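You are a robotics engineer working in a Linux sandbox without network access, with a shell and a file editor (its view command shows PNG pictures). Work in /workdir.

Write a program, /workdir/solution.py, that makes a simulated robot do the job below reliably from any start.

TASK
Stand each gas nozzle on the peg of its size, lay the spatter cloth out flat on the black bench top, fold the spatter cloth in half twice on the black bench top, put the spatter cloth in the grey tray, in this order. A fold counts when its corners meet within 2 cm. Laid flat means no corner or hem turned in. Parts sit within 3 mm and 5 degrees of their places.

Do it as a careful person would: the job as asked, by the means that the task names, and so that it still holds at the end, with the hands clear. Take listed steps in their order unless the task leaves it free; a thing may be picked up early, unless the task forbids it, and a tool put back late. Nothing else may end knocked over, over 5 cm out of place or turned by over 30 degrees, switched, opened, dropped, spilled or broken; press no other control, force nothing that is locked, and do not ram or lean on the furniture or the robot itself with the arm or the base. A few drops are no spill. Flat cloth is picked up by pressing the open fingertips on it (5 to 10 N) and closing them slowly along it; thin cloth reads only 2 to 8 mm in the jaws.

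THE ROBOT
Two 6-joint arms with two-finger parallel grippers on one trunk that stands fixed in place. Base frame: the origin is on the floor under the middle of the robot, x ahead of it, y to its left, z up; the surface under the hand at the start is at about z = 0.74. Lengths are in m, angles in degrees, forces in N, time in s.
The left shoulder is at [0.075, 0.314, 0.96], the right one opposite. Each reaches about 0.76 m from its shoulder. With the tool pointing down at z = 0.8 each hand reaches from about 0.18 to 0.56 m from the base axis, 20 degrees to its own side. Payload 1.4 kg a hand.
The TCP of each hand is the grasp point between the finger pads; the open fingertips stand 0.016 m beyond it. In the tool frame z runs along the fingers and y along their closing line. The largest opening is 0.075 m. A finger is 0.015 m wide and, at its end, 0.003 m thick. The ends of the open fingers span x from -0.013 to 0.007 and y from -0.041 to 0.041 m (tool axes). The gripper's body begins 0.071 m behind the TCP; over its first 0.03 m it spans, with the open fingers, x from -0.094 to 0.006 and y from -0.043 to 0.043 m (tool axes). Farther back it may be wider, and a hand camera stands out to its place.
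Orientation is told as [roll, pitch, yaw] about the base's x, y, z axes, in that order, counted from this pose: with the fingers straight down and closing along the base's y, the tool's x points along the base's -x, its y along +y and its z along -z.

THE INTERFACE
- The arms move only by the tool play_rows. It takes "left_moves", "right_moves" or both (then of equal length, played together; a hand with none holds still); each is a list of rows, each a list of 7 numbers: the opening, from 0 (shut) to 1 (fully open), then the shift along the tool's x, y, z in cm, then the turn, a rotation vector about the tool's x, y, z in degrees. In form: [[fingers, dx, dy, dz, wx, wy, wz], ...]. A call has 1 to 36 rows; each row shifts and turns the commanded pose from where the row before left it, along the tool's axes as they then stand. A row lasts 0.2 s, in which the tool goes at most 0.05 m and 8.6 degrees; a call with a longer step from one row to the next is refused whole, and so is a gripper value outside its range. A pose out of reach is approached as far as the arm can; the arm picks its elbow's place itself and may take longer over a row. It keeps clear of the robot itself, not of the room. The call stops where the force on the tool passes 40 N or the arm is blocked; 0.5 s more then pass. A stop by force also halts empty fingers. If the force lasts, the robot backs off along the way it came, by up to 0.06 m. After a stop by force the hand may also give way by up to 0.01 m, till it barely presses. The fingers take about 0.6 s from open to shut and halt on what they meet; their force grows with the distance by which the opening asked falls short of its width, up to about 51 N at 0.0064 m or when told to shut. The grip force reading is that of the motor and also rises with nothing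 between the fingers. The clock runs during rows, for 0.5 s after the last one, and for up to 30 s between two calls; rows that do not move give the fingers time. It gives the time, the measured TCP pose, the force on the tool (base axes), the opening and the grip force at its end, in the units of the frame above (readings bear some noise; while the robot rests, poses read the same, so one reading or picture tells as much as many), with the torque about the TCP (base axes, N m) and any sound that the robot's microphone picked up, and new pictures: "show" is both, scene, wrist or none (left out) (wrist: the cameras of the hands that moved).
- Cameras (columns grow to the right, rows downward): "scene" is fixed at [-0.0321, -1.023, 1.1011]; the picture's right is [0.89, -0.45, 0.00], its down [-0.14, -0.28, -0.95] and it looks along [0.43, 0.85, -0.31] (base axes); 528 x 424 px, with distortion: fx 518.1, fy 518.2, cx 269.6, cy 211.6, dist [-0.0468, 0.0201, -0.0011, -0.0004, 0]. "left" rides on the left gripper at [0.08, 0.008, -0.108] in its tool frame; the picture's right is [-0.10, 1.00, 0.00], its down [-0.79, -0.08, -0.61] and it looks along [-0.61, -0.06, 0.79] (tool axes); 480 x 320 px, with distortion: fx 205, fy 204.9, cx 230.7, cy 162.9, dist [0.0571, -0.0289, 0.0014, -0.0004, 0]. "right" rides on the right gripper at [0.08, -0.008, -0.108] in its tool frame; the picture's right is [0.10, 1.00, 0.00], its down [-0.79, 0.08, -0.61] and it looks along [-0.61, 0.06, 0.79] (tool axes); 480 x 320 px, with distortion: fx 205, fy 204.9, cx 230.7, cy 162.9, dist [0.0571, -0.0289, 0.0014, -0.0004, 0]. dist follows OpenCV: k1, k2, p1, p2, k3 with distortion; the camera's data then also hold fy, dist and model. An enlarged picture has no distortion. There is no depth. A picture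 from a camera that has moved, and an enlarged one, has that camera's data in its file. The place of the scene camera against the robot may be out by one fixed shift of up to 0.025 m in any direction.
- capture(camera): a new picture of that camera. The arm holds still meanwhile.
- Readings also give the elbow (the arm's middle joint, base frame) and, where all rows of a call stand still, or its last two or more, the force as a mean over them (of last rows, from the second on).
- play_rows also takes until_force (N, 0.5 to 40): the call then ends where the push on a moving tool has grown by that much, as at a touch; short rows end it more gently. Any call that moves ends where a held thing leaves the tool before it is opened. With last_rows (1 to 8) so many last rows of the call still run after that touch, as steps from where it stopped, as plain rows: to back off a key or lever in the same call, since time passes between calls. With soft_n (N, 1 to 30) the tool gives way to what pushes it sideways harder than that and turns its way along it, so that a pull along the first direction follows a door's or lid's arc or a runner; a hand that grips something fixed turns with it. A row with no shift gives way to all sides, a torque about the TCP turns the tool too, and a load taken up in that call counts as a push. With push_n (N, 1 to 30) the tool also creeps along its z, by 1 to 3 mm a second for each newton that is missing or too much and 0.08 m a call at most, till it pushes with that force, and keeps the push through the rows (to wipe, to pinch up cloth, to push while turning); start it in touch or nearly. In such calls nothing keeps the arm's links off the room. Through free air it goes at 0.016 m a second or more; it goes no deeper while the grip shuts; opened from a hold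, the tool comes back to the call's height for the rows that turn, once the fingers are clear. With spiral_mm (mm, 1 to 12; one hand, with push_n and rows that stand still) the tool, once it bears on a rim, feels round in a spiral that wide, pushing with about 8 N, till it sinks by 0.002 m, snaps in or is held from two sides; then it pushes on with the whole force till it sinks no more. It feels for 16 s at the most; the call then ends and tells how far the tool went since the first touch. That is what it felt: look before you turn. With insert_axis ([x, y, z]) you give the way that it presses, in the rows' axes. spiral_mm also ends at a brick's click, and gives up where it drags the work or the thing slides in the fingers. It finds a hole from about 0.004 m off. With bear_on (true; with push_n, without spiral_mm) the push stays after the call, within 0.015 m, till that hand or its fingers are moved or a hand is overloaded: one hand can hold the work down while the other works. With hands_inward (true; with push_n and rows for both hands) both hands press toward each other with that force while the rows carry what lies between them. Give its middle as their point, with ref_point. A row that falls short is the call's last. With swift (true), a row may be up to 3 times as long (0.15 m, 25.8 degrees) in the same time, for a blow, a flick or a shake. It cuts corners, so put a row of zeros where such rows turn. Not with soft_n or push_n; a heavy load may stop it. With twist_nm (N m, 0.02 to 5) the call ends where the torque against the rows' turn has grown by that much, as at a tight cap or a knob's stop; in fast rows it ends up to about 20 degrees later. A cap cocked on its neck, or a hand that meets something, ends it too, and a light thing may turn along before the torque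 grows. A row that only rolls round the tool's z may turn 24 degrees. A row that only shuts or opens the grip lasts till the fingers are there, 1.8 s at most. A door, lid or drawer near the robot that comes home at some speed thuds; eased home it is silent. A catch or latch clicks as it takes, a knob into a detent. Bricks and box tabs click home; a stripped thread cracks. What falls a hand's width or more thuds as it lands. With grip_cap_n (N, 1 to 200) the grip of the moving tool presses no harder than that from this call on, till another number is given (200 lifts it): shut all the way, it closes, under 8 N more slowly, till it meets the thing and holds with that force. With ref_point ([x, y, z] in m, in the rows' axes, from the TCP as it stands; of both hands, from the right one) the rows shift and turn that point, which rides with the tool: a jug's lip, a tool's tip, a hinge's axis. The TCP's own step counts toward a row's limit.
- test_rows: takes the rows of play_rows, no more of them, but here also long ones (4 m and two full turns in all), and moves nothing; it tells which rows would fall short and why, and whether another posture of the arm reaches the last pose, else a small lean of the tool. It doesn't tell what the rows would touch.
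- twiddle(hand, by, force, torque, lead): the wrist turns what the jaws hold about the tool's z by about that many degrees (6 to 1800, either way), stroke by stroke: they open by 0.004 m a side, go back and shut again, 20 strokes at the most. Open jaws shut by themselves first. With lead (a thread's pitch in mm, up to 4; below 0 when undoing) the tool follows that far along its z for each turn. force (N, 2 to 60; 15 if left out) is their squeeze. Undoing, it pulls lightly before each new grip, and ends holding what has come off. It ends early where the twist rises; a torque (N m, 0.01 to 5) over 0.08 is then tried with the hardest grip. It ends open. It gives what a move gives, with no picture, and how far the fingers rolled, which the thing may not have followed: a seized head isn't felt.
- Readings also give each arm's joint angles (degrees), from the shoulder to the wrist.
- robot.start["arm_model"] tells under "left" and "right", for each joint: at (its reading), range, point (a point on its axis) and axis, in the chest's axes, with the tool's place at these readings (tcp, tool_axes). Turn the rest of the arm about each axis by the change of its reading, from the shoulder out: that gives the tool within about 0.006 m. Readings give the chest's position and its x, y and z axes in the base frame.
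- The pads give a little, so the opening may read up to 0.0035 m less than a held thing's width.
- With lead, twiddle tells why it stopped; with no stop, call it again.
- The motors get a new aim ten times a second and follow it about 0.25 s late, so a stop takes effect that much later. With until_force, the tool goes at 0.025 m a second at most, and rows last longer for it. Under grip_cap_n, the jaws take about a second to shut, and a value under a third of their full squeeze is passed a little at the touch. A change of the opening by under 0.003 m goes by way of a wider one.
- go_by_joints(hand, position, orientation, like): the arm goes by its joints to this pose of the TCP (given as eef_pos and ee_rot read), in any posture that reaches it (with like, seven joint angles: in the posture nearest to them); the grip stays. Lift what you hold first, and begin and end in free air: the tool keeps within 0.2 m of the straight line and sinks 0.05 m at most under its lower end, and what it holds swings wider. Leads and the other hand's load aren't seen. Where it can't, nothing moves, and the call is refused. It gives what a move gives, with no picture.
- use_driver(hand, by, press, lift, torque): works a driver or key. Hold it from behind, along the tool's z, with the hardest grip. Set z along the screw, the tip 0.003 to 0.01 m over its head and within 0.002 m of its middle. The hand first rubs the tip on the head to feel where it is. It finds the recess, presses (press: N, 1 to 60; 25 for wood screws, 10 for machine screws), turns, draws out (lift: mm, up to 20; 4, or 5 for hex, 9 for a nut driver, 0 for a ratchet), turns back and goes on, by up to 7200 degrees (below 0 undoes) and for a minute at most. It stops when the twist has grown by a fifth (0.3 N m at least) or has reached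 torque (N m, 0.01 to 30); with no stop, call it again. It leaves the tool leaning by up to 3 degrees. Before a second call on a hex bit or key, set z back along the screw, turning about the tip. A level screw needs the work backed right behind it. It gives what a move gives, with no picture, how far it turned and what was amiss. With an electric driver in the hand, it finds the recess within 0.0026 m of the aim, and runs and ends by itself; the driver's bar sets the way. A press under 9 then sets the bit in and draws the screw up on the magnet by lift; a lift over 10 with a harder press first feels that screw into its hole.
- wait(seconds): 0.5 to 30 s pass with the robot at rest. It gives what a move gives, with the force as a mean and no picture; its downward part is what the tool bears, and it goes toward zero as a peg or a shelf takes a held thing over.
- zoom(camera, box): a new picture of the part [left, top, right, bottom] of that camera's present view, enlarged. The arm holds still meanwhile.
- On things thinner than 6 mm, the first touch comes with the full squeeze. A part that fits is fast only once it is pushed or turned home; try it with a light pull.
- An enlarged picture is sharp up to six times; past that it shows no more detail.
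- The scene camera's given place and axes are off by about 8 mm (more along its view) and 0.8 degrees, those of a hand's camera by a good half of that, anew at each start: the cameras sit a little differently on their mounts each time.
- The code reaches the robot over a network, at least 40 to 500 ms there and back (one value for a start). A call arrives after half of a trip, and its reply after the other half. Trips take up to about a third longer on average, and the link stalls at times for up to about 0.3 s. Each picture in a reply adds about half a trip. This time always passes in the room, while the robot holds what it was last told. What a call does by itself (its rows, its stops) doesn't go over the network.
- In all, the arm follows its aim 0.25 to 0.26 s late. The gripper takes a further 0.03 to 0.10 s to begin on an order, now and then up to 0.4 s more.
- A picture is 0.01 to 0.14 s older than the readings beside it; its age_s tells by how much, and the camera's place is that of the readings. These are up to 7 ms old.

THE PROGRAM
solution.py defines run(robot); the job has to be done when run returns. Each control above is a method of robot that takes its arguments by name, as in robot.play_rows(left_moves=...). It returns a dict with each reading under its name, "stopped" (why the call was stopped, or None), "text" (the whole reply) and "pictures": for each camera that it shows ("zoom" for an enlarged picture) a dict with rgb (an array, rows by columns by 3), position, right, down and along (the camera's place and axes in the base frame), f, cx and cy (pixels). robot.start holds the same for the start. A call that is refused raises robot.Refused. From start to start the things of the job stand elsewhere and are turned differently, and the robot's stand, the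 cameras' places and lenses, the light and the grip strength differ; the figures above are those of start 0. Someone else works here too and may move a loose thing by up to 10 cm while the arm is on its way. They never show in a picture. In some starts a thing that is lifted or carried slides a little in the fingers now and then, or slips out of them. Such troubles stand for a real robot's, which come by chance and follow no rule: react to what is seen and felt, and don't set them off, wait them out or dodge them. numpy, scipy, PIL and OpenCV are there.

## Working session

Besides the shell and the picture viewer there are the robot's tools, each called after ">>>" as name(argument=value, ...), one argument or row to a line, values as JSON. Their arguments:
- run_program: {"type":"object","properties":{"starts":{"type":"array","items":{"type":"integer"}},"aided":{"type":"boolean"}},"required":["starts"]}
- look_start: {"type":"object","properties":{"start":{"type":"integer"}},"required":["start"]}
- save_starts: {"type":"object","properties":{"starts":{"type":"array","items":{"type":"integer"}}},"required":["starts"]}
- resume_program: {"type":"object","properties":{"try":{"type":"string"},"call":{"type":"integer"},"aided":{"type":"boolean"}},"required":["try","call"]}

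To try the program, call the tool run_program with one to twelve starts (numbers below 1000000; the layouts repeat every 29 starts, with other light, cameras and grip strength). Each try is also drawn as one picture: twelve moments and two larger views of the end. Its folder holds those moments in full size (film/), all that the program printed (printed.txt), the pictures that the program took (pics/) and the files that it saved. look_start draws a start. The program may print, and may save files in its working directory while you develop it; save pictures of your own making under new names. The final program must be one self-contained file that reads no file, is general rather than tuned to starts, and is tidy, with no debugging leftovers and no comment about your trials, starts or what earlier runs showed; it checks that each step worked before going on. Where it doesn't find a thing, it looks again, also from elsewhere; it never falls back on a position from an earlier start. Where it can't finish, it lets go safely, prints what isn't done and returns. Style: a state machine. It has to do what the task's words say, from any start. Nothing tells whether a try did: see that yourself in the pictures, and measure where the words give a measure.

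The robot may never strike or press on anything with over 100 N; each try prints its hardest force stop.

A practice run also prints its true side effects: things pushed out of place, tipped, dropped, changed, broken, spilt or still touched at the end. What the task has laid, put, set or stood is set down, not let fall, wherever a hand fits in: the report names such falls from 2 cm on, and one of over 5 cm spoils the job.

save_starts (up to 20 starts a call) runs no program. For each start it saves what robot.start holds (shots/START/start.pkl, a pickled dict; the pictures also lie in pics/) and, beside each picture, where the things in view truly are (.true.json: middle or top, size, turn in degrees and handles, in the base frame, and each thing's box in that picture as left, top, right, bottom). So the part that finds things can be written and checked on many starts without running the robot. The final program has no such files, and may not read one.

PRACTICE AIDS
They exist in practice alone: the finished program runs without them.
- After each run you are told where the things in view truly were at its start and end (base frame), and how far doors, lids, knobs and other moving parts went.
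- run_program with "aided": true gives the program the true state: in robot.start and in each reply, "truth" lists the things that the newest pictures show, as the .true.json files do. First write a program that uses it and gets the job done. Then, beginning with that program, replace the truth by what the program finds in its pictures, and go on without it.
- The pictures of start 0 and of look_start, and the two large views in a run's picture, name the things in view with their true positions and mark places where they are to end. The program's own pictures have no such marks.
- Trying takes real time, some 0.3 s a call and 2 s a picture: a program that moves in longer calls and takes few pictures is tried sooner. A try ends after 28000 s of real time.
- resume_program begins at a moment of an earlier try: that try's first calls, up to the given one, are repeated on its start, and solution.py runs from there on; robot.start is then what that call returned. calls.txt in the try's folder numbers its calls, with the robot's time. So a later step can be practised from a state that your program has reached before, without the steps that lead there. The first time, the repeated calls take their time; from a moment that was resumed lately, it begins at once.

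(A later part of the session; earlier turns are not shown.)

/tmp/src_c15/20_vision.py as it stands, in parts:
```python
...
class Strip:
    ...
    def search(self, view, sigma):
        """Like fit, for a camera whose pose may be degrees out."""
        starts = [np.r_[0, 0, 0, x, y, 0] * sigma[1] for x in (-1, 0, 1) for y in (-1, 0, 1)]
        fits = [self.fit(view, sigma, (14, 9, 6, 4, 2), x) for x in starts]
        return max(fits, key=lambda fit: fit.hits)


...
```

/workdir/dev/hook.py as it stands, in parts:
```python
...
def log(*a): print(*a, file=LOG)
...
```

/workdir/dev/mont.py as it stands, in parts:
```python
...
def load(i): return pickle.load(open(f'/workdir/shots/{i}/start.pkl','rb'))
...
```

>>> run_program(
  starts=[2,4,6,7,8,11,12,19,20,22,23,26],
  aided=true,
)

```text
start 2: the program ran to its end; ended at 625 s after 584 calls; force stops 0; side effects: none; picture: runs/083_start2/film.png
truly, at the start (base frame, m): ten millimetre gas nozzle middle [0.421, 0.461, 0.756], turned -51.0 degrees; thirteen millimetre gas nozzle middle [0.381, 0.414, 0.758], turned 133.0 degrees; sixteen millimetre gas nozzle middle [0.37, 0.327, 0.759], turned -24.0 degrees; nineteen millimetre gas nozzle middle [0.494, 0.387, 0.761], turned 112.0 degrees; twenty-two millimetre gas nozzle middle [0.334, 0.464, 0.762], turned -111.0 degrees; twenty-five millimetre gas nozzle middle [0.301, 0.36, 0.763], turned 32.0 degrees; spatter cloth middle [0.414, -0.014, 0.745], its own corners [[0.381, -0.046, 0.744], [0.294, -0.241, 0.741], [0.309, -0.109, 0.742], [0.571, 0.214, 0.765]], 52% lying open; black bench top top [0.55, -0.03, 0.74], turned -90.0 degrees; grey tray top [0.408, -0.443, 0.744], turned -104.0 degrees; wide bush middle [0.395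, 0.79, 0.757], turned -90.0 degrees; corner boss middle [0.45, 0.79, 0.757], turned -90.0 degrees; wide bush middle [0.395, 0.84, 0.757], turned -90.0 degrees; slotted top plate middle [0.32, 0.885, 0.766], turned -90.0 degrees; corner boss middle [0.5, 0.79, 0.757], turned -90.0 degrees
truly, at the end (base frame, m): ten millimetre gas nozzle middle [0.285, 0.26, 0.77], turned -56.0 degrees; thirteen millimetre gas nozzle middle [0.338, 0.26, 0.772], turned 146.0 degrees; sixteen millimetre gas nozzle middle [0.391, 0.26, 0.773], turned -25.0 degrees; nineteen millimetre gas nozzle middle [0.444, 0.26, 0.775], turned 115.0 degrees; twenty-two millimetre gas nozzle middle [0.463, 0.389, 0.753], turned -60.0 degrees; twenty-five millimetre gas nozzle middle [0.55, 0.26, 0.777], turned 31.0 degrees; spatter cloth middle [0.414, -0.014, 0.745], its own corners [[0.381, -0.046, 0.744], [0.294, -0.241, 0.741], [0.309, -0.109, 0.742], [0.571, 0.214, 0.765]], 52% lying open; black bench top top [0.55, -0.03, 0.74], turned -90.0 degrees; grey tray top [0.408, -0.443, 0.744], turned -104.0 degrees; grey tray middle [0.408, -0.443, 0.757], turned -104.0 degrees; wide bush middle [0.395, 0.79, 0.757], turned -90.0 degrees; corner boss middle [0.45, 0.79, 0.757], turned -90.0 degrees; corner boss middle [0.5, 0.79, 0.757], turned -90.0 degrees
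move_nozzle: the nozzle has slipped out
move_nozzle: the 13 mm nozzle does not go on its peg
#528 STAND_UP 22
move_nozzle: the 22 mm nozzle is not where it was
#534 STAND_UP 22
move_nozzle: the 22 mm nozzle is not where it was
#539 STAND_UP 22
move_nozzle: the 22 mm nozzle is not where it was
#545 STAND_UP 22
move_nozzle: the 22 mm nozzle is not where it was
#551 STAND_UP 22
move_nozzle: the 22 mm nozzle is not where it was
#557 STAND_UP 22
move_nozzle: the 22 mm nozzle is not where it was
#564 STAND_UP 22
move_nozzle: the 22 mm nozzle is not where it was
#570 STAND_UP 22
move_nozzle: the 22 mm nozzle is not where it was
#575 STAND_UP 22
move_nozzle: the 22 mm nozzle is not where it was
#581 STAND_UP 22
move_nozzle: the 22 mm nozzle is not where it was
Not done: stand the nozzles on their pegs; lay the cloth flat; fold the cloth once; fold the cloth twice; put the cloth in the tray
#584 done 0 [(0, 14), (0, 14), (0, 14), (0, 14), (106, -12), (0, 14)]
real 717

start 4: the program ran to its end; ended at 515 s after 556 calls; force stops 1, the hardest at 41 N; side effects: none; picture: runs/083_start4/film.png
truly, at the start (base frame, m): ten millimetre gas nozzle middle [0.368, 0.492, 0.756], turned 25.0 degrees; thirteen millimetre gas nozzle middle [0.514, 0.388, 0.758], turned -58.0 degrees; sixteen millimetre gas nozzle middle [0.256, 0.437, 0.759], turned 65.0 degrees; nineteen millimetre gas nozzle middle [0.412, 0.468, 0.761], turned 23.0 degrees; twenty-two millimetre gas nozzle middle [0.386, 0.564, 0.762], turned 1.0 degrees; twenty-five millimetre gas nozzle middle [0.535, 0.457, 0.763], turned -94.0 degrees; spatter cloth middle [0.34, 0.049, 0.745], its own corners [[0.305, 0.02, 0.744], [0.203, -0.169, 0.741], [0.228, -0.038, 0.742], [0.514,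 0.265, 0.765]], 52% lying open; black bench top top [0.5, 0.02, 0.74], turned -90.0 degrees; grey tray top [0.437, -0.366, 0.744], turned -95.0 degrees; wide bush middle [0.345, 0.84, 0.757], turned -90.0 degrees; corner boss middle [0.4, 0.84, 0.757], turned -90.0 degrees
truly, at the end (base frame, m): ten millimetre gas nozzle middle [0.235, 0.31, 0.77], turned 20.0 degrees; thirteen millimetre gas nozzle middle [0.288, 0.31, 0.772], turned -58.0 degrees; sixteen millimetre gas nozzle middle [0.342, 0.31, 0.773], turned 68.0 degrees; nineteen millimetre gas nozzle middle [0.394, 0.309, 0.775], turned 27.0 degrees; twenty-five millimetre gas nozzle middle [0.535, 0.457, 0.763], turned -94.0 degrees; spatter cloth middle [0.34, 0.049, 0.745], its own corners [[0.305, 0.02, 0.744], [0.203, -0.169, 0.741], [0.228, -0.038, 0.742], [0.514, 0.265, 0.765]], 52% lying open; black bench top top [0.5, 0.02, 0.74], turned -90.0 degrees; grey tray top [0.437, -0.366, 0.744], turned -95.0 degrees; grey tray middle [0.437, -0.366, 0.757], turned -95.0 degrees; corner boss middle [0.4, 0.84, 0.757], turned -90.0 degrees
move_nozzle: the 22 mm nozzle is not where it was
move_nozzle: the nozzle has slipped out
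move_nozzle: the 10 mm nozzle does not go on its peg
#510 STAND_UP 25
move_nozzle: the 25 mm nozzle is not where it was
#515 STAND_UP 25
move_nozzle: the 25 mm nozzle is not where it was
#520 STAND_UP 25
move_nozzle: the 25 mm nozzle is not where it was
#525 STAND_UP 25
move_nozzle: the 25 mm nozzle is not where it was
#530 STAND_UP 25
move_nozzle: the 25 mm nozzle is not where it was
#535 STAND_UP 25
move_nozzle: the 25 mm nozzle is not where it was
#543 STAND_UP 25
move_nozzle: the 25 mm nozzle is not where it was
#548 STAND_UP 25
move_nozzle: the 25 mm nozzle is not where it was
#553 STAND_UP 25
move_nozzle: the 25 mm nozzle is not where it was
Not done: stand the nozzles on their pegs; lay the cloth flat; fold the cloth once; fold the cloth twice; put the cloth in the tray
#556 done 0 [(0, 14), (0, 14), (0, 14), (0, 14), (0, 14), (0, 0)]
real 675

start 6: the program ran to its end; ended at 279 s after 299 calls; force stops 0; side effects: none; picture: runs/083_start6/film.png
truly, at the start (base frame, m): ten millimetre gas nozzle middle [0.524, 0.439, 0.756], turned 126.0 degrees; thirteen millimetre gas nozzle middle [0.65, 0.454, 0.758], turned 172.0 degrees; sixteen millimetre gas nozzle middle [0.439, 0.428, 0.759], turned -138.0 degrees; nineteen millimetre gas nozzle middle [0.31, 0.47, 0.761], turned 123.0 degrees; twenty-two millimetre gas nozzle middle [0.426, 0.492, 0.762], turned -53.0 degrees; twenty-five millimetre gas nozzle middle [0.329, 0.597, 0.763], turned 134.0 degrees; spatter cloth middle [0.445, 0.08, 0.745], its own corners [[0.406, 0.056, 0.744], [0.279, -0.116, 0.741], [0.322, 0.01, 0.742], [0.648, 0.268, 0.765]], 51% lying open; black bench top top [0.6, 0.07, 0.74], turned -90.0 degrees; grey tray top [0.451, -0.37, 0.744],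 turned -90.0 degrees; grey tray middle [0.451, -0.37, 0.757], turned -90.0 degrees
truly, at the end (base frame, m): ten millimetre gas nozzle middle [0.335, 0.36, 0.77], turned 95.0 degrees; thirteen millimetre gas nozzle middle [0.388, 0.36, 0.772], turned 178.0 degrees; sixteen millimetre gas nozzle middle [0.441, 0.36, 0.773], turned -138.0 degrees; nineteen millimetre gas nozzle middle [0.494, 0.359, 0.775], turned 127.0 degrees; twenty-two millimetre gas nozzle middle [0.547, 0.36, 0.776], turned -53.0 degrees; twenty-five millimetre gas nozzle middle [0.6, 0.36, 0.777], turned 130.0 degrees; spatter cloth middle [0.445, 0.08, 0.745], its own corners [[0.406, 0.056, 0.744], [0.279, -0.116, 0.741], [0.322, 0.01, 0.742], [0.648, 0.268, 0.765]], 51% lying open; black bench top top [0.6, 0.07, 0.74], turned -90.0 degrees; grey tray top [0.451, -0.37, 0.744], turned -90.0 degrees; grey tray middle [0.451, -0.37, 0.757], turned -90.0 degrees
move_nozzle: the 16 mm nozzle is not where it was
Not done: lay the cloth flat; fold the cloth once; fold the cloth twice; put the cloth in the tray
#299 done 1 [(0, 14), (0, 14), (0, 14), (0, 14), (0, 14), (0, 14)]
real 360

start 7: the program ran to its end; ended at 460 s after 475 calls; force stops 0; side effects: none; picture: runs/083_start7/film.png
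truly, at the start (base frame, m): ten millimetre gas nozzle middle [0.244, 0.352, 0.756], turned -46.0 degrees; thirteen millimetre gas nozzle middle [0.499, 0.365, 0.758], turned 28.0 degrees; sixteen millimetre gas nozzle middle [0.296, 0.468, 0.759], turned -110.0 degrees; nineteen millimetre gas nozzle middle [0.531, 0.294, 0.761], turned -95.0 degrees; twenty-two millimetre gas nozzle middle [0.297, 0.315, 0.762], turned -102.0 degrees; twenty-five millimetre gas nozzle middle [0.361, 0.326, 0.763], turned 100.0 degrees; spatter cloth middle [0.41, -0.058, 0.745], its own corners [[0.373, -0.088, 0.744], [0.269, -0.274, 0.741], [0.296, -0.144, 0.742], [0.598, 0.147, 0.757]], 52% lying open; black bench top top [0.5, -0.08, 0.74], turned -90.0 degrees; grey tray top [0.374, -0.487, 0.744], turned -98.0 degrees; wide bush middle [0.345, 0.74, 0.757], turned -90.0 degrees; corner boss middle [0.4, 0.74, 0.757], turned -90.0 degrees; wide bush middle [0.345, 0.79, 0.757], turned -90.0 degrees; corner boss middle [0.45, 0.74, 0.757], turned -90.0 degrees; corner boss middle [0.4, 0.79, 0.757], turned -90.0 degrees; slotted top plate middle [0.27, 0.835, 0.766], turned -90.0 degrees
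truly, at the end (base frame, m): ten millimetre gas nozzle middle [0.235, 0.21, 0.77], turned -53.0 degrees; thirteen millimetre gas nozzle middle [0.288, 0.21, 0.772], turned -22.0 degrees; sixteen millimetre gas nozzle middle [0.271, 0.46, 0.751], turned -62.0 degrees; nineteen millimetre gas nozzle middle [0.394, 0.21, 0.775], turned -170.0 degrees; twenty-two millimetre gas nozzle middle [0.447, 0.21, 0.776], turned -99.0 degrees; twenty-five millimetre gas nozzle middle [0.5, 0.21, 0.777], turned 103.0 degrees; spatter cloth middle [0.41, -0.058, 0.745], its own corners [[0.373, -0.088, 0.744], [0.269, -0.274, 0.741], [0.296, -0.144, 0.742], [0.598, 0.147, 0.757]], 52% lying open; black bench top top [0.5, -0.08, 0.74], turned -90.0 degrees; grey tray top [0.374, -0.487, 0.744], turned -98.0 degrees; grey tray middle [0.374, -0.487, 0.757], turned -98.0 degrees; wide bush middle [0.345, 0.74, 0.757], turned -90.0 degrees; corner boss middle [0.4, 0.74, 0.757], turned -90.0 degrees; wide bush middle [0.345, 0.79, 0.757], turned -90.0 degrees; corner boss middle [0.45, 0.74, 0.757], turned -90.0 degrees; slotted top plate middle [0.27, 0.835, 0.766], turned -90.0 degrees; corner boss middle [0.4, 0.79, 0.757], turned -90.0 degrees
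move_nozzle: the 25 mm nozzle is not seen on its peg
move_nozzle: the nozzle has slipped out
#299 STAND_UP 16
move_nozzle: the 16 mm nozzle is not where it was
#308 STAND_UP 16
move_nozzle: the 16 mm nozzle is not where it was
find_nozzles: a nozzle is not to be seen
#355 STAND_UP 16
move_nozzle: the 16 mm nozzle is not where it was
find_nozzles: a nozzle is not to be seen
find_nozzles: a nozzle is not to be seen
#445 STAND_UP 16
move_nozzle: the 16 mm nozzle is not where it was
#454 STAND_UP 16
move_nozzle: the 16 mm nozzle is not where it was
#463 STAND_UP 16
move_nozzle: the 16 mm nozzle is not where it was
#472 STAND_UP 16
move_nozzle: the 16 mm nozzle is not where it was
Not done: stand the nozzles on their pegs; lay the cloth flat; fold the cloth once; fold the cloth twice; put the cloth in the tray
#475 done 0 [(0, 14), (0, 14), (105, -10), (0, 14), (0, 14), (0, 14)]
real 589

start 8: the program ran to its end; ended at 477 s after 515 calls; force stops 0; side effects: none; picture: runs/083_start8/film.png
truly, at the start (base frame, m): ten millimetre gas nozzle middle [0.381, 0.568, 0.756], turned -44.0 degrees; thirteen millimetre gas nozzle middle [0.617, 0.503, 0.758], turned 81.0 degrees; sixteen millimetre gas nozzle middle [0.439, 0.606, 0.759], turned 164.0 degrees; nineteen millimetre gas nozzle middle [0.446, 0.454, 0.761], turned 91.0 degrees; twenty-two millimetre gas nozzle middle [0.606, 0.449, 0.762], turned 125.0 degrees; twenty-five millimetre gas nozzle middle [0.501, 0.486, 0.763], turned -169.0 degrees; spatter cloth middle [0.452, 0.053, 0.745], its own corners [[0.413, 0.029, 0.744], [0.284, -0.142, 0.741], [0.329, -0.017, 0.742], [0.656, 0.24, 0.765]], 52% lying open; black bench top top [0.6, 0.07, 0.74], turned -90.0 degrees; grey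 tray top [0.537, -0.31, 0.744], turned -82.0 degrees
truly, at the end (base frame, m): ten millimetre gas nozzle middle [0.335, 0.359, 0.77], turned -41.0 degrees; thirteen millimetre gas nozzle middle [0.389, 0.36, 0.772], turned 81.0 degrees; sixteen millimetre gas nozzle middle [0.441, 0.36, 0.773], turned 146.0 degrees; nineteen millimetre gas nozzle middle [0.495, 0.36, 0.775], turned 88.0 degrees; twenty-two millimetre gas nozzle middle [0.547, 0.36, 0.776], turned 127.0 degrees; twenty-five millimetre gas nozzle middle [0.6, 0.359, 0.777], turned -174.0 degrees; spatter cloth middle [0.452, 0.053, 0.745], its own corners [[0.413, 0.029, 0.744], [0.284, -0.142, 0.741], [0.329, -0.017, 0.742], [0.656, 0.24, 0.765]], 52% lying open; black bench top top [0.6, 0.07, 0.74], turned -90.0 degrees; grey tray top [0.537, -0.31, 0.744], turned -82.0 degrees; grey tray middle [0.537, -0.31, 0.757], turned -82.0 degrees
move_nozzle: the 16 mm nozzle does not go on its peg
Not done: lay the cloth flat; fold the cloth once; fold the cloth twice; put the cloth in the tray
#515 done 1 [(0, 14), (0, 14), (0, 14), (0, 14), (0, 14), (0, 14)]
real 600

start 11: the program ran to its end; ended at 239 s after 260 calls; force stops 0; side effects: none; picture: runs/083_start11/film.png
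truly, at the start (base frame, m): ten millimetre gas nozzle middle [0.33, 0.312, 0.756], turned -4.0 degrees; thirteen millimetre gas nozzle middle [0.574, 0.275, 0.758], turned 99.0 degrees; sixteen millimetre gas nozzle middle [0.263, 0.26, 0.759], turned 102.0 degrees; nineteen millimetre gas nozzle middle [0.658, 0.434, 0.761], turned -79.0 degrees; twenty-two millimetre gas nozzle middle [0.502, 0.445, 0.762], turned -173.0 degrees; twenty-five millimetre gas nozzle middle [0.48, 0.365, 0.763], turned 89.0 degrees; spatter cloth middle [0.504, -0.09, 0.745], its own corners [[0.465, -0.114, 0.744], [0.336, -0.285, 0.741], [0.381, -0.159, 0.742], [0.708, 0.097, 0.765]], 51% lying open; black bench top top [0.6, -0.08, 0.74], turned -90.0 degrees; grey tray top [0.495, -0.458, 0.744], turned -91.0 degrees; wide bush middle [0.445, 0.74, 0.757], turned -90.0 degrees; corner boss middle [0.5, 0.74, 0.757], turned -90.0 degrees; wide bush middle [0.445, 0.79, 0.757], turned -90.0 degrees; slotted top plate middle [0.37, 0.835, 0.766], turned -90.0 degrees; corner boss middle [0.55, 0.74, 0.757], turned -90.0 degrees; corner boss middle [0.5, 0.79, 0.757], turned -90.0 degrees
truly, at the end (base frame, m): ten millimetre gas nozzle middle [0.335, 0.21, 0.77], turned -5.0 degrees; thirteen millimetre gas nozzle middle [0.388, 0.21, 0.772], turned 89.0 degrees; sixteen millimetre gas nozzle middle [0.441, 0.21, 0.773], turned 68.0 degrees; nineteen millimetre gas nozzle middle [0.494, 0.209, 0.775], turned -81.0 degrees; twenty-two millimetre gas nozzle middle [0.547, 0.21, 0.776], turned -170.0 degrees; twenty-five millimetre gas nozzle middle [0.6, 0.21, 0.777], turned 91.0 degrees; spatter cloth middle [0.504, -0.09, 0.745], its own corners [[0.465, -0.114, 0.744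], [0.336, -0.285, 0.741], [0.381, -0.159, 0.742], [0.708, 0.097, 0.765]], 51% lying open; black bench top top [0.6, -0.08, 0.74], turned -90.0 degrees; grey tray top [0.495, -0.458, 0.744], turned -91.0 degrees; grey tray middle [0.495, -0.458, 0.757], turned -91.0 degrees; wide bush middle [0.445, 0.74, 0.757], turned -90.0 degrees; corner boss middle [0.5, 0.74, 0.757], turned -90.0 degrees
Not done: lay the cloth flat; fold the cloth once; fold the cloth twice; put the cloth in the tray
#260 done 1 [(0, 14), (0, 14), (0, 14), (0, 14), (0, 14), (0, 14)]
real 316

start 12: the program ran to its end; ended at 621 s after 649 calls; force stops 0; side effects: none; picture: runs/083_start12/film.png
truly, at the start (base frame, m): ten millimetre gas nozzle middle [0.528, 0.385, 0.756], turned 43.0 degrees; thirteen millimetre gas nozzle middle [0.351, 0.332, 0.758], turned 38.0 degrees; sixteen millimetre gas nozzle middle [0.299, 0.436, 0.759], turned -132.0 degrees; nineteen millimetre gas nozzle middle [0.487, 0.319, 0.761], turned 132.0 degrees; twenty-two millimetre gas nozzle middle [0.612, 0.316, 0.762], turned -105.0 degrees; twenty-five millimetre gas nozzle middle [0.659, 0.384, 0.763], turned -75.0 degrees; spatter cloth middle [0.499, -0.086, 0.745], its own corners [[0.467, -0.119, 0.744], [0.383, -0.316, 0.741], [0.396, -0.183, 0.742], [0.653, 0.145, 0.765]], 52% lying open; black bench top top [0.6, -0.08, 0.74], turned -90.0 degrees; grey tray top [0.535, -0.498, 0.744], turned -88.0 degrees; wide bush middle [0.445, 0.74, 0.757], turned -90.0 degrees; corner boss middle [0.5, 0.74, 0.757], turned -90.0 degrees; wide bush middle [0.445, 0.79, 0.757], turned -90.0 degrees; slotted top plate middle [0.37, 0.835, 0.766], turned -90.0 degrees; corner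 boss middle [0.5, 0.79, 0.757], turned -90.0 degrees
truly, at the end (base frame, m): ten millimetre gas nozzle middle [0.335, 0.21, 0.77], turned 43.0 degrees; thirteen millimetre gas nozzle middle [0.388, 0.21, 0.772], turned 36.0 degrees; sixteen millimetre gas nozzle middle [0.441, 0.21, 0.773], turned -146.0 degrees; nineteen millimetre gas nozzle middle [0.494, 0.21, 0.775], turned 134.0 degrees; twenty-two millimetre gas nozzle middle [0.572, 0.211, 0.78], turned -99.0 degrees; twenty-five millimetre gas nozzle middle [0.601, 0.21, 0.777], turned -95.0 degrees; spatter cloth middle [0.499, -0.086, 0.745], its own corners [[0.467, -0.119, 0.744], [0.383, -0.316, 0.741], [0.396, -0.183, 0.742], [0.653, 0.145, 0.765]], 52% lying open; black bench top top [0.6, -0.08, 0.74], turned -90.0 degrees; grey tray top [0.535, -0.498, 0.744], turned -88.0 degrees; grey tray middle [0.535, -0.498, 0.757], turned -88.0 degrees
move_nozzle: the nozzle has slipped out
move_nozzle: the nozzle has slipped out
move_nozzle: the 19 mm nozzle is not where it was
move_nozzle: the 13 mm nozzle is not seen on its peg
#389 STAND_UP 10
move_nozzle: the 10 mm nozzle lies out of reach
#446 STAND_UP 22
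move_nozzle: the 22 mm nozzle lies out of reach
find_nozzles: a nozzle is not to be seen
#506 STAND_UP 22
move_nozzle: the 22 mm nozzle lies out of reach
find_nozzles: a nozzle is not to be seen
find_nozzles: a nozzle is not to be seen
find_nozzles: a nozzle is not to be seen
#648 STAND_UP 22
move_nozzle: the 22 mm nozzle lies out of reach
Not done: stand the nozzles on their pegs; lay the cloth flat; fold the cloth once; fold the cloth twice; put the cloth in the tray
#649 done 0 [(0, 14), (0, 14), (0, 14), (0, 14), (38, 12), (0, 14)]
real 801

start 19: the program ran to its end; ended at 421 s after 460 calls; force stops 4, the hardest at 40 N; side effects: none; picture: runs/083_start19/film.png
truly, at the start (base frame, m): ten millimetre gas nozzle middle [0.467, 0.511, 0.756], turned 60.0 degrees; thirteen millimetre gas nozzle middle [0.606, 0.463, 0.758], turned 38.0 degrees; sixteen millimetre gas nozzle middle [0.603, 0.4, 0.759], turned 104.0 degrees; nineteen millimetre gas nozzle middle [0.492, 0.409, 0.761], turned -12.0 degrees; twenty-two millimetre gas nozzle middle [0.345, 0.403, 0.762], turned 43.0 degrees; twenty-five millimetre gas nozzle middle [0.4, 0.502, 0.763], turned 41.0 degrees; spatter cloth middle [0.446, 0.015, 0.745], its own corners [[0.404, -0.006, 0.744], [0.265, -0.169, 0.741], [0.317, -0.046, 0.742], [0.668, 0.178, 0.76]], 51% lying open; black bench top top [0.55, 0.02, 0.74], turned -90.0 degrees; grey tray top [0.449, -0.389, 0.744], turned -92.0 degrees; grey tray middle [0.449, -0.389, 0.757], turned -92.0 degrees; wide bush middle [0.395, 0.84, 0.757], turned -90.0 degrees
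truly, at the end (base frame, m): ten millimetre gas nozzle middle [0.285, 0.31, 0.77], turned 64.0 degrees; thirteen millimetre gas nozzle middle [0.338, 0.31, 0.772], turned 46.0 degrees; sixteen millimetre gas nozzle middle [0.391, 0.31, 0.773], turned 106.0 degrees; nineteen millimetre gas nozzle middle [0.444, 0.31, 0.775], turned -16.0 degrees; twenty-two millimetre gas nozzle middle [0.497, 0.31, 0.776], turned 42.0 degrees; twenty-five millimetre gas nozzle middle [0.549, 0.31, 0.777], turned 38.0 degrees; spatter cloth middle [0.446, 0.015, 0.745], its own corners [[0.404, -0.006, 0.744], [0.265, -0.169, 0.741], [0.317, -0.046, 0.742], [0.668, 0.178, 0.76]], 51% lying open; black bench top top [0.55, 0.02, 0.74], turned -90.0 degrees; grey tray top [0.449, -0.389, 0.744], turned -92.0 degrees; grey tray middle [0.449, -0.389, 0.757], turned -92.0 degrees
move_nozzle: the 22 mm nozzle is not where it was
move_nozzle: the 19 mm nozzle is not where it was
move_nozzle: the 13 mm nozzle is not where it was
move_nozzle: the 13 mm nozzle is not where it was
move_nozzle: the 13 mm nozzle is not where it was
move_nozzle: the 13 mm nozzle is not where it was
Not done: lay the cloth flat; fold the cloth once; fold the cloth twice; put the cloth in the tray
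#460 done 1 [(0, 14), (0, 14), (0, 14), (0, 14), (0, 14), (0, 14)]
real 546

start 20: the program ran to its end; ended at 286 s after 311 calls; force stops 0; side effects: none; picture: runs/083_start20/film.png
truly, at the start (base frame, m): ten millimetre gas nozzle middle [0.322, 0.466, 0.756], turned 17.0 degrees; thirteen millimetre gas nozzle middle [0.444, 0.328, 0.758], turned 23.0 degrees; sixteen millimetre gas nozzle middle [0.313, 0.325, 0.759], turned -15.0 degrees; nineteen millimetre gas nozzle middle [0.311, 0.389, 0.761], turned -18.0 degrees; twenty-two millimetre gas nozzle middle [0.527, 0.513, 0.762], turned -100.0 degrees; twenty-five millimetre gas nozzle middle [0.459, 0.384, 0.763], turned -45.0 degrees; spatter cloth middle [0.449, -0.036, 0.745], its own corners [[0.407, -0.058, 0.744], [0.271, -0.222, 0.741], [0.322, -0.099, 0.742], [0.665, 0.135, 0.764]], 52% lying open; black bench top top [0.55, -0.03, 0.74], turned -90.0 degrees; grey tray top [0.451, -0.444, 0.744], turned -88.0 degrees; nozzle leaflet middle [0.711, 0.342, 0.873], turned -89.0 degrees
truly, at the end (base frame, m): ten millimetre gas nozzle middle [0.285, 0.26, 0.77], turned 25.0 degrees; thirteen millimetre gas nozzle middle [0.338, 0.26, 0.772], turned 28.0 degrees; sixteen millimetre gas nozzle middle [0.39, 0.26, 0.773], turned -22.0 degrees; nineteen millimetre gas nozzle middle [0.444, 0.26, 0.775], turned -13.0 degrees; twenty-two millimetre gas nozzle middle [0.497, 0.26, 0.776], turned -100.0 degrees; twenty-five millimetre gas nozzle middle [0.55, 0.26, 0.777], turned -92.0 degrees; spatter cloth middle [0.449, -0.036, 0.745], its own corners [[0.407, -0.058, 0.744], [0.271, -0.222, 0.741], [0.322, -0.099, 0.742], [0.665, 0.135, 0.764]], 52% lying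 open; black bench top top [0.55, -0.03, 0.74], turned -90.0 degrees; grey tray top [0.451, -0.444, 0.744], turned -88.0 degrees; grey tray middle [0.451, -0.444, 0.757], turned -88.0 degrees; corner boss middle [0.45, 0.79, 0.757], turned -90.0 degrees
move_nozzle: the 25 mm nozzle is not seen on its peg
move_nozzle: the 22 mm nozzle is not where it was
move_nozzle: the 22 mm nozzle is not where it was
Not done: lay the cloth flat; fold the cloth once; fold the cloth twice; put the cloth in the tray
#311 done 1 [(0, 14), (0, 14), (0, 14), (0, 14), (0, 14), (0, 14)]
real 372

start 22: the program ran to its end; ended at 286 s after 292 calls; force stops 0; side effects: none; picture: runs/083_start22/film.png
truly, at the start (base frame, m): ten millimetre gas nozzle middle [0.364, 0.447, 0.756], turned -70.0 degrees; thirteen millimetre gas nozzle middle [0.334, 0.523, 0.758], turned -20.0 degrees; sixteen millimetre gas nozzle middle [0.26, 0.543, 0.759], turned -109.0 degrees; nineteen millimetre gas nozzle middle [0.553, 0.397, 0.761], turned -17.0 degrees; twenty-two millimetre gas nozzle middle [0.474, 0.46, 0.762], turned -128.0 degrees; twenty-five millimetre gas nozzle middle [0.29, 0.457, 0.763], turned 60.0 degrees; spatter cloth middle [0.406, 0.011, 0.745], its own corners [[0.368, -0.015, 0.744], [0.247, -0.192, 0.741], [0.286, -0.064, 0.742], [0.601, 0.207, 0.765]], 52% lying open; black bench top top [0.5, 0.02, 0.74], turned -90.0 degrees; grey tray top [0.382, -0.388, 0.744], turned -92.0 degrees; nozzle leaflet middle [0.707, 0.264, 0.873], turned -86.0 degrees; grey tray middle [0.382, -0.388, 0.757], turned -92.0 degrees
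truly, at the end (base frame, m): ten millimetre gas nozzle middle [0.235, 0.31, 0.77], turned -75.0 degrees; thirteen millimetre gas nozzle middle [0.288, 0.31, 0.772], turned -34.0 degrees; sixteen millimetre gas nozzle middle [0.341, 0.31, 0.773], turned -110.0 degrees; nineteen millimetre gas nozzle middle [0.394, 0.31, 0.775], turned -15.0 degrees; twenty-two millimetre gas nozzle middle [0.447, 0.309, 0.776], turned -127.0 degrees; twenty-five millimetre gas nozzle middle [0.5, 0.31, 0.777], turned 57.0 degrees; spatter cloth middle [0.406, 0.011, 0.745], its own corners [[0.368, -0.015, 0.744], [0.247, -0.192, 0.741], [0.286, -0.064, 0.742], [0.601, 0.207, 0.765]], 52% lying open; black bench top top [0.5, 0.02, 0.74], turned -90.0 degrees; grey tray top [0.382, -0.388, 0.744], turned -92.0 degrees; grey tray middle [0.382, -0.388, 0.757], turned -92.0 degrees; wide bush middle [0.345, 0.84, 0.757], turned -90.0 degrees; corner boss middle [0.4, 0.84, 0.757], turned -90.0 degrees
Not done: lay the cloth flat; fold the cloth once; fold the cloth twice; put the cloth in the tray
#292 done 1 [(0, 14), (0, 14), (0, 14), (0, 14), (0, 14), (0, 14)]
real 345

start 23: the program ran to its end; ended at 259 s after 268 calls; force stops 2, the hardest at 40 N; side effects: none; picture: runs/083_start23/film.png
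truly, at the start (base frame, m): ten millimetre gas nozzle middle [0.388, 0.431, 0.756], turned -117.0 degrees; thirteen millimetre gas nozzle middle [0.471, 0.585, 0.758], turned -126.0 degrees; sixteen millimetre gas nozzle middle [0.313, 0.585, 0.759], turned 146.0 degrees; nineteen millimetre gas nozzle middle [0.603, 0.434, 0.761], turned -172.0 degrees; twenty-two millimetre gas nozzle middle [0.484, 0.489, 0.762], turned 14.0 degrees; twenty-five millimetre gas nozzle middle [0.34, 0.502, 0.763], turned -140.0 degrees; spatter cloth middle [0.433, 0.069, 0.745], its own corners [[0.4, 0.037, 0.744], [0.308, -0.156, 0.741], [0.326, -0.024, 0.742], [0.595, 0.293, 0.765]], 51% lying open; black bench top top [0.6, 0.07, 0.74], turned -90.0 degrees; grey tray top [0.537, -0.304, 0.744], turned -82.0 degrees; grey tray middle [0.537, -0.304, 0.757], turned -82.0 degrees
truly, at the end (base frame, m): ten millimetre gas nozzle middle [0.336, 0.36, 0.77], turned -113.0 degrees; thirteen millimetre gas nozzle middle [0.388, 0.36, 0.772], turned -140.0 degrees; sixteen millimetre gas nozzle middle [0.441, 0.36, 0.773], turned 117.0 degrees; nineteen millimetre gas nozzle middle [0.494, 0.36, 0.775], turned -157.0 degrees; twenty-two millimetre gas nozzle middle [0.547, 0.359, 0.776], turned 17.0 degrees; twenty-five millimetre gas nozzle middle [0.6, 0.36, 0.777], turned -140.0 degrees; spatter cloth middle [0.433, 0.069, 0.745], its own corners [[0.4, 0.037, 0.744], [0.308, -0.156, 0.741], [0.326, -0.024, 0.742], [0.595, 0.293, 0.765]], 51% lying open; black bench top top [0.6, 0.07, 0.74], turned -90.0 degrees; grey tray top [0.537, -0.304, 0.744], turned -82.0 degrees; grey tray middle [0.537, -0.304, 0.757], turned -82.0 degrees
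Not done: lay the cloth flat; fold the cloth once; fold the cloth twice; put the cloth in the tray
#268 done 1 [(0, 14), (0, 14), (0, 14), (0, 14), (0, 14), (0, 14)]
real 333

start 26: the program ran to its end; ended at 488 s after 453 calls; force stops 0; side effects: none; picture: runs/083_start26/film.png
truly, at the start (base frame, m): ten millimetre gas nozzle middle [0.401, 0.4, 0.756], turned -73.0 degrees; thirteen millimetre gas nozzle middle [0.32, 0.406, 0.758], turned 57.0 degrees; sixteen millimetre gas nozzle middle [0.377, 0.469, 0.759], turned 83.0 degrees; nineteen millimetre gas nozzle middle [0.273, 0.432, 0.761], turned -87.0 degrees; twenty-two millimetre gas nozzle middle [0.229, 0.371, 0.762], turned 40.0 degrees; twenty-five millimetre gas nozzle middle [0.28, 0.31, 0.763], turned -149.0 degrees; spatter cloth middle [0.391, -0.102, 0.745], its own corners [[0.352, -0.128, 0.744], [0.232, -0.305, 0.741], [0.271, -0.177, 0.742], [0.587, 0.092, 0.765]], 51% lying open; black bench top top [0.5, -0.08, 0.74], turned -90.0 degrees; grey tray top [0.376, -0.462, 0.744], turned -82.0 degrees; nozzle leaflet middle [0.695, 0.247, 0.873], turned -91.0 degrees
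truly, at the end (base frame, m): ten millimetre gas nozzle middle [0.235, 0.21, 0.77], turned -68.0 degrees; thirteen millimetre gas nozzle middle [0.288, 0.21, 0.772], turned 64.0 degrees; sixteen millimetre gas nozzle middle [0.341, 0.21, 0.773], turned 113.0 degrees; nineteen millimetre gas nozzle middle [0.394, 0.21, 0.775], turned -33.0 degrees; twenty-two millimetre gas nozzle middle [0.447, 0.21, 0.776], turned -51.0 degrees; twenty-five millimetre gas nozzle middle [0.5, 0.21, 0.777], turned -146.0 degrees; spatter cloth middle [0.391, -0.102, 0.745], its own corners [[0.352, -0.128, 0.744], [0.232, -0.305, 0.741], [0.271, -0.177, 0.742], [0.587, 0.092, 0.765]], 51% lying open; black bench top top [0.5, -0.08, 0.74], turned -90.0 degrees; grey tray top [0.376, -0.462, 0.744], turned -82.0 degrees; grey tray middle [0.376, -0.462, 0.757], turned -82.0 degrees; wide bush middle [0.345, 0.74, 0.757], turned -90.0 degrees; corner boss middle [0.4, 0.74, 0.757], turned -90.0 degrees; corner boss middle [0.45, 0.74, 0.757], turned -90.0 degrees; corner boss middle [0.45, 0.79, 0.757], turned -90.0 degrees
move_nozzle: the 25 mm nozzle is not where it was
move_nozzle: the nozzle has slipped out
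move_nozzle: the nozzle has slipped out
move_nozzle: the nozzle has slipped out
#381 STAND_UP 13
move_nozzle: the 13 mm nozzle is not where it was
#387 STAND_UP 13
move_nozzle: the 13 mm nozzle is not where it was
Not done: lay the cloth flat; fold the cloth once; fold the cloth twice; put the cloth in the tray
#453 done 1 [(0, 14), (0, 14), (0, 14), (0, 14), (0, 14), (0, 14)]
real 610
```

```bash
cd /workdir; grep -a PROBE runs/083_start26/log.txt | tr '\n' ';'; grep -a -m2 -A2 '^-0.27 0.2[24] ' runs/083_start26/log.txt | cut -c1-330 | head -4; for s in 4 19 23; do grep -a -B1 "'stopped'" runs/083_start$s/log.txt | sed 's/play_rows //; s/_moves//g' | cut -c1-215 | head -4; done; sed -n '/^def nozzle_radius/,$p' src/20_vision.py
```

```text
PROBE -0.4 0 0 xxxxx;PROBE -0.35 0 0 xxxxx;PROBE -0.3 0 0 xxxxx;PROBE -0.27 0 0 xxxxx;PROBE -0.24 0 0 xxxxx;PROBE -0.2 0 0 xxxxx;PROBE -0.1 0 0 xxxxx;PROBE -0.27 -15 0 xxxxx;PROBE -0.27 -8 0 xxxxx;PROBE -0.27 10 0 xxxxx;PROBE -0.27 0 -30 xxxxx;PROBE -0.27 0 30 xxxxx;-0.27 0.22 right hand would fall short: row 6 (row 6: the arm would meet the robot's body; short by 0.003 m and 0.0 degrees; no clear posture reaches the last pose from here; it does with the tool turned by [-11.0, 11.0, 0.0] degrees about the base axes)
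#23 t=4.1 test_rows {'right_moves': 6}
-0.27 0.24 right hand would fall short: row 6 (row 6: the arm would meet the robot's body; short by 0.003 m and 0.0 degrees; no clear posture reaches the last pose from here; it does with the tool turned by [-11.0, 11.0, 0.0] degrees about the base axes)
#24 t=4.1 test_rows {'right_moves': 6}

#98 t=98.7 {'left': 5} | l [0.4063, 0.4765, 0.8321] [1.9, -12.9, -0.4] F[-0.6, -0.1, 0.6] w0.0 39.3 {'stopped': 'stopped in row 1 (left hand): the held thing left the tool; the commanded pose is now the measured one
--
#312 t=289.1 {'left': 1} | l [0.2318, 0.3068, 0.7962] [3.2, 0.3, -52.7] F[-3.0, -3.4, 35.6] w0.0094 51.1
#209 t=204.6 {'left': 1} | l [0.3903, 0.3123, 0.7844] [1.0, -34.1, 0.3] F[-3.9, -0.6, 10.9] w0.0213 58.3
#210 t=205.5 {'left': 3} | l [0.3919, 0.3115, 0.7845] [0.8, -34.4, 0.3] F[-0.1, 0.6, 0.7] w0.0324 0.1 {'stopped': 'stopped in row 1 (left hand): the force on the tool passed its limit at 40 N (the readings are from 
--
#284 t=270.9 {'left': 1} | l [0.2846, 0.3097, 0.774] [0.7, -8.0, 1.8] F[0.3, 0.2, 10.9] w0.0157 57.2 {'stops so far': '1, the hardest at 40 N'}
#150 t=150.3 {'left': 1} | l [0.4927, 0.3607, 0.7769] [0.5, -27.6, 1.3] F[-4.8, 0.3, 8.8] w0.0248 54.8
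#151 t=151.3 {'left': 3} | l [0.4968, 0.3614, 0.7744] [0.3, -28.7, 1.4] F[0.1, 0.1, 0.0] w0.0383 0.1 {'stopped': 'stopped in row 1 (left hand): the force on the tool passed its limit at 40 N (the readings are from a
--
#225 t=218.0 {'left': 1} | l [0.3854, 0.3611, 0.7738] [2.5, 4.4, -75.4] F[-0.6, -1.4, 10.4] w0.0188 54.7 {'stops so far': '1, the hardest at 40 N'}
def nozzle_radius(size):
    return size / 2000 + 0.0035


def nozzle_height(size):
    return 0.024 + 0.0009 * size


def nozzle_rings(size):
    """Foot, shoulder, neck and mouth of a nozzle, and the bore in its mouth."""
    radius, height = nozzle_radius(size), nozzle_height(size)
    neck = 0.48 * radius + 0.0015
    body = np.vstack([ring(radius - 0.0004, 0.0), ring(radius, 0.39 * height),
                      ring(neck, height - 0.003), ring(neck - 0.0009, height)])
    return body, ring(0.342 * radius, height)


class Nozzle:
    """A nozzle as fitted to a picture: the middle of its foot (p) and its axis."""

    def __init__(self, view, size, p, axis, sigma, reaches):
        body, bore = nozzle_rings(size)
        parts = [(body, view.warmth, 0.02, 2.5, nozzle_height(size) - 0.0035)]
        if unit(view.p - p) @ axis > 0.25:
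            parts.append((bore, -view.light, 0.06, 2.5, 1.0))
        axes = Rotation.align_vectors([axis], [UP])[0].as_matrix()
        middle = UP * nozzle_height(size) / 2
        centre = p + axes @ middle

        def placing(x):
            R = turn(x[3:]) @ axes
            return view.R.T @ R, view.R.T @ (centre + x[:3] - R @ middle - view.p)

        fit = Fit(view, parts, placing, sigma, reaches)
        self.size, self.axis = size, turn(fit.x[3:]) @ axis
        self.centre = centre + fit.x[:3]
        self.p = self.centre - self.axis * middle[2]
        self.share, self.worth = fit.share, fit.hits * fit.share
        self.fits = fit.share > 0.55 and fit.hits > 25
        self.upright = self.axis[2] > 0.7


def brown_spots(view):
    """Places where something of a nozzle's colour and bulk is seen."""
    brown = (view.warmth > 0.12) & (view.redness > 0.06) & (view.hidden == 0)
    brown = cv2.morphologyEx(brown.astype(np.uint8), cv2.MORPH_OPEN, np.ones((3, 3)))
    count, labels, boxes, middles = cv2.connectedComponentsWithStats(brown)
    spots = []
    for k in range(1, count):
        place = view.on_plane(middles[k], BENCH + 0.015)[0]
        area = boxes[k, 4] * (view.local(place)[0, 2] / view.f) ** 2
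        if length(place - view.p) < 0.55 and 0.00006 < area < 0.0035:
            if np.median(view.light[labels == k]) < 5.9:
                spots.append(place)
    return spots


def nozzle_reaches(view, place):
    reach = np.clip(0.007 * view.f / length(place - view.p), 4, 30)
    return reach, reach * 0.6, max(2.5, reach * 0.3), 2.5


def standing_nozzle(view, place, z, sizes=SIZES):
    """The best fit of an upright nozzle near this place."""
    sigma = [0.01, 0.01, 0.001, 0.005, 0.005, 0.005]
    return max((Nozzle(view, size, at(place, z), UP, sigma, nozzle_reaches(view, place))
                for size in sizes), key=lambda nozzle: nozzle.worth)


def lying_nozzle(view, place, z):
    """The best fit of a nozzle that lies on its side near this place."""
    def fit(size, axis):
        centre = view.on_plane(view.pixels(place), z + nozzle_radius(size))[0]
        return Nozzle(view, size, centre - axis * nozzle_height(size) / 2, axis,
                      [0.006, 0.006, 0.001, 0.03, 0.03, 0.3], nozzle_reaches(view, place))

    rough = sorted((fit(size, at(direction(yaw), 0)) for size in (13, 22) for yaw in range(0, 360, 30)),
                   key=lambda nozzle: -nozzle.worth)
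    return max((fit(size, unit(at(nozzle.axis, 0))) for nozzle in rough[:3] for size in SIZES),
               key=lambda nozzle: nozzle.worth)
```

```bash
cd /workdir; python - <<'E'
import re
t=open('/workdir/runs/083_start26/log.txt',errors='ignore').read().split('\n'); row=[]
for l in t:
    m=re.match(r'(-0\.\d+) (0\.\d+) (.*)',l)
    if m:
        s=re.search(r'short by ([\d.]+) m',m.group(3)); row.append((s.group(1) if s else 'ok')+('B' if 'body' in m.group(3) else ''))
    if l.startswith('PROBE'): print(l[6:-6],row); row=[]
E
sed -n '/^class Fit/,/^def spot\|^class Strip\|^PLATE_BODY/p' src/20_vision.py | head -90; cat dev/lytest.py | head -40
```

```text
-0.4 0 0 ['0.004B', '0.004B', '0.005B', 'ok', 'ok']
-0.35 0 0 ['0.005B', '0.004B', '0.005B', 'ok', 'ok']
-0.3 0 0 ['0.007B', '0.003B', '0.003B', 'ok', 'ok']
-0.27 0 0 ['0.007B', '0.003B', '0.003B', 'ok', 'ok']
-0.24 0 0 ['0.005B', '0.003B', '0.003B', 'ok', 'ok']
-0.2 0 0 ['0.004B', '0.004B', '0.004B', 'ok', 'ok']
-0.1 0 0 ['0.005B', '0.006B', '0.006B', 'ok', 'ok']
-0.27 -15 0 ['ok', 'ok', 'ok', 'ok', 'ok']
-0.27 -8 0 ['ok', 'ok', 'ok', 'ok', 'ok']
-0.27 10 0 ['0.004B', '0.025B', '0.023B', '0.019B', '0.008B']
-0.27 0 -30 ['0.004B', '0.003B', '0.003B', 'ok', 'ok']
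-0.27 0 30 ['0.004B', '0.003B', '0.003B', 'ok', 'ok']
class Fit:
    """Pulls a model onto the edges of a picture.

    parts: (vertices, image, least edge, gap in pixels, top of the usable outline) each;
    placing(x) gives the model's turn and shift in the camera's axes.
    """

    def __init__(self, view, parts, placing, sigma, reaches, x=None):
        sigma = np.array(sigma, float)
        self.x = np.zeros(len(sigma)) if x is None else x
        self.information = np.zeros((len(sigma),) * 2)
        self.hits, self.share = 0, 0.0
        for reach in reaches:
            R, t = placing(self.x)
            found = [self.edges(view, part, R, t, reach) for part in parts]
            points, normals, edges, real = (np.concatenate(column) for column in zip(*found))
            if real.sum() < 6:
                return

            def misfit(x, use=real):
                R, t = placing(x)
                return ((view.flatten(points[use] @ R.T + t) - edges[use]) * normals[use]).sum(1)

            self.x, self.information = robust_steps(misfit, self.x, sigma, max(0.5, reach / 5))
        errors = np.abs(misfit(self.x, slice(None)))
        close = real & (errors < 0.7 + view.f / 1200)
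        self.hits, self.share = int(close.sum()), float(close.mean())

    @staticmethod
    def edges(view, part, R, t, reach):
        vertices, image, least, gap, top = part
        points, normals = outline(view, vertices, R, t, gap)
        local = points @ R.T + t
        keep = view.shows(local @ view.R.T + view.p) & (points[:, 2] <= top)
        if not keep.any():
            return np.zeros((0, 3)), np.zeros((0, 2)), np.zeros((0, 2)), np.zeros(0, bool)
        edges, real = seek_edges(image, view.flatten(local[keep]), normals[keep], reach, least)
        return points[keep], normals[keep], edges, real


# ---------------------------------------------------------------- the fingers in the picture

def finger_outline(opening):
    """Points on the outline of both fingertips and the way it runs there (tool axes)."""
    corners = np.array([[0.0065, 0.0063, -0.008], [0.0065, 0.0023, 0.014], [0.0065, 0, 0.014],
                        [-0.005, 0, 0.014], [-0.0248, 0, -0.011]]) + [0, opening / 2, 0]
    points, ways = [], []
    for side in (-1, 1):
        chain = corners * [1, side, 1]
        for start, end, count in zip(chain, chain[1:], (10, 3, 5, 8)):
            points += [start + (k + 0.5) / count * (end - start) for k in range(count)]
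            ways += [(end - start) * side] * count
    return np.array(points), np.array(ways)


def finger_shift(view, light, R, t, opening):
    """How far the fingers lie from where the camera's nominal mount would put them."""
    points, ways = finger_outline(opening)

    def pixels(points):
        return view.flatten(points @ R.T + t)

    runs = pixels(points + 0.01 * ways) - pixels(points)
    normals = runs[:, ::-1] * [-1, 1] / np.linalg.norm(runs, axis=1)[:, None]
    down, right = np.gradient(light)
    trials = np.mgrid[-14:15, -14:15, -14:15:2].reshape(3, -1).T / 1000
    cells = pixels((points + trials[:, None]).reshape(-1, 3)).round().astype(int)
    columns, rows = cells.reshape(len(trials), -1, 2).transpose(2, 0, 1)
    rise = right[rows, columns] * normals[:, 0] + down[rows, columns] * normals[:, 1]
    shift = trials[np.clip(rise, -0.05, 0.12).sum(1).argmax()]
    for _ in range(3):
        edges, real = seek_edges(-light, pixels(points + shift), normals, 2, 0.02)

        def misfit(x):
            return ((pixels(points + x) - edges) * normals).sum(1)[real]

        shift, _ = robust_steps(misfit, shift, np.full(3, 0.005), 0.2)
    return shift, (np.abs(misfit(shift)) < 0.6).sum() / len(points)


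def gripper_bodies(opening):
    """Convex pieces that cover the fingers and the gripper's body (tool axes)."""
    lower = np.array([[0.007, 0, 0.016], [0.007, 0.003, 0.016], [-0.007, 0, 0.016],
                      [0.007, 0.008, -0.012], [-0.028, 0, -0.012], [-0.028, 0.004, -0.012]])
    upper = np.array([[0.008, 0, -0.06], [0.008, 0.029, -0.06], [-0.075, 0, -0.06],
                      [-0.075, 0.012, -0.06], [0.006, 0.022, -0.08], [-0.09, 0, -0.075]])
    pieces = [lower, np.vstack([lower[3:], [[0.007, 0, -0.012]], upper])]
    body = np.array([[x, y, z] for x in (-0.094, 0.008) for y in (-0.05, 0.05)
                     for z in (-0.068, -0.1)])
    return [(piece + [0, opening / 2, 0]) * [1, side, 1]
import sys,time; __name__='x'; exec(open('/workdir/dev/top.py').read())
NAMES = dict(zip('ten thirteen sixteen nineteen twenty-two twenty-five'.split(),SIZES))
for run in sys.argv[1:]:
    P,view,arms,strip=rig(run); st=[]
    for p in P:
        if p['cam']=='left' and p['state']['left_finger_force']<3 and p['truth'] and p['box'] is not None:
            v=view(p)
            for t in p['truth']:
                if 'gas nozzle' in t['name'] and t['foot_top_z'][0]<.75:
                    c=np.array(t['centre']); u=v.pixels(c)[0]; size=NAMES[t['name'].split()[0]]
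                    if not (v.shows(c)[0] and np.all(np.abs(u-v.size/2)<v.size*.2)): continue
                    sp=[q for q in brown_spots(v) if length((q-c)[:2])<.025]
                    if not sp: print('no spot',p['n'],size); continue
                    t0=time.time(); a=standing_nozzle(v,sp[0],FLOOR); b=lying_nozzle(v,sp[0],FLOOR)
                    if t['tilt']>10 or a.size!=size or b.worth>.7*a.worth or not a.fits:
                        print(run,p['n'],size,'tilt',t['tilt'],'| st',a.size,round(a.worth),round(a.share,2),'| ly',b.size,round(b.worth),round(b.share,2),b.axis.round(2),((b.centre-c)*1000).round(),t.get('yaw'),round(time.time()-t0,1))
                    else: st.append((a.share,b.worth/a.worth))
    print(run,len(st),np.min(st,0).round(2) if st else '',np.max(st,0).round(2) if st else '')
```

```bash
cd /workdir; python - <<'E'
import pickle
for s,lo,hi in ((2,520,535),(4,500,516),(7,290,309),(12,380,450),(26,372,390),(19,20,460),(20,20,320)):
    P=pickle.load(open(f'/workdir/runs/083_start{s}/log.pkl','rb'))
    if s not in (19,20): print(s,' '.join(f"{p['n']}{'z' if p['box'] else ''}" for p in P if lo<p['n']<hi and p['cam']!='scene'))
E
for s in 4 6 19 20 26; do echo $s $(grep -a -B1 -A0 'FREE' runs/083_start$s/log.txt | grep -a -o '^#[0-9]* FREE' | tr '\n' ' '); done; grep -a -B8 -m1 'FREE' runs/083_start12/log.txt | sed 's/play_rows //; s/_moves//g' | cut -c1-190
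```

```text
2 528z 530z 532 533z 534z
4 510z 512z 514 515z
7 299z 301z 303 304z 305z 307 308z
12 389z 392 393z 394z 396 398 399z 401 403 404z 405z 407 408z 410 411z 413z 415z 425 426z 446z 449
26 378 379z 380z 381z 383z 385 386z 387z 389z
4 #38 FREE #97 FREE #443 FREE #512 FREE #517 FREE #522 FREE #527 FREE #532 FREE #539 FREE #545 FREE #550 FREE #555 FREE #555 FREE
6 #154 FREE #298 FREE
19 #82 FREE #135 FREE #215 FREE #289 FREE #305 FREE #327 FREE #459 FREE
20 #80 FREE #97 FREE #110 FREE #310 FREE
26 #97 FREE #148 FREE #245 FREE #375 FREE #383 FREE #389 FREE #452 FREE
#92 t=92.8 {'left': 1} | l [0.609, 0.3138, 0.7609] [2.1, -19.0, -0.5] F[2.7, 0.5, 0.1] w0.0452 0.0
#93 t=93.5 {'left': 1} | l [0.6089, 0.3136, 0.7605] [2.1, -19.0, -0.5] F[-4.8, 0.0, -0.2] w0.0452 0.1
#94 t=94.3 {'left': 1} | l [0.6086, 0.3143, 0.7607] [2.2, -18.9, -0.8] F[-3.9, -0.8, -0.5] w0.0452 0.1
#95 t=95.3 {'left': 1} | l [0.6083, 0.3143, 0.7597] [2.3, -18.8, -0.8] F[-0.8, -0.5, 0.4] w0.0274 58.2
#96 t=96.6 {'left': 4} | l [0.6027, 0.3138, 0.8237] [2.2, -17.2, -0.8] F[-3.5, -0.5, -1.8] w0.0274 58.1
#97 t=98.0 {'left': 4} | l [0.5438, 0.2103, 0.8457] [2.2, -19.7, -3.3] F[4.1, -1.5, -1.4] w0.0274 57.9
#98 t=99.4 {'left': 4} | l [0.5473, 0.2074, 0.8194] [2.1, -20.9, -3.0] F[0.1, 0.6, 0.3] w0.0274 58.1
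#99 t=100.3 {'left': 2} | l [0.5443, 0.2088, 0.8077] [2.3, -19.7, -3.0] F[-2.1, 0.1, 0.4] w0.0 36.7
#99 FREE Traceback (most recent call last):
```

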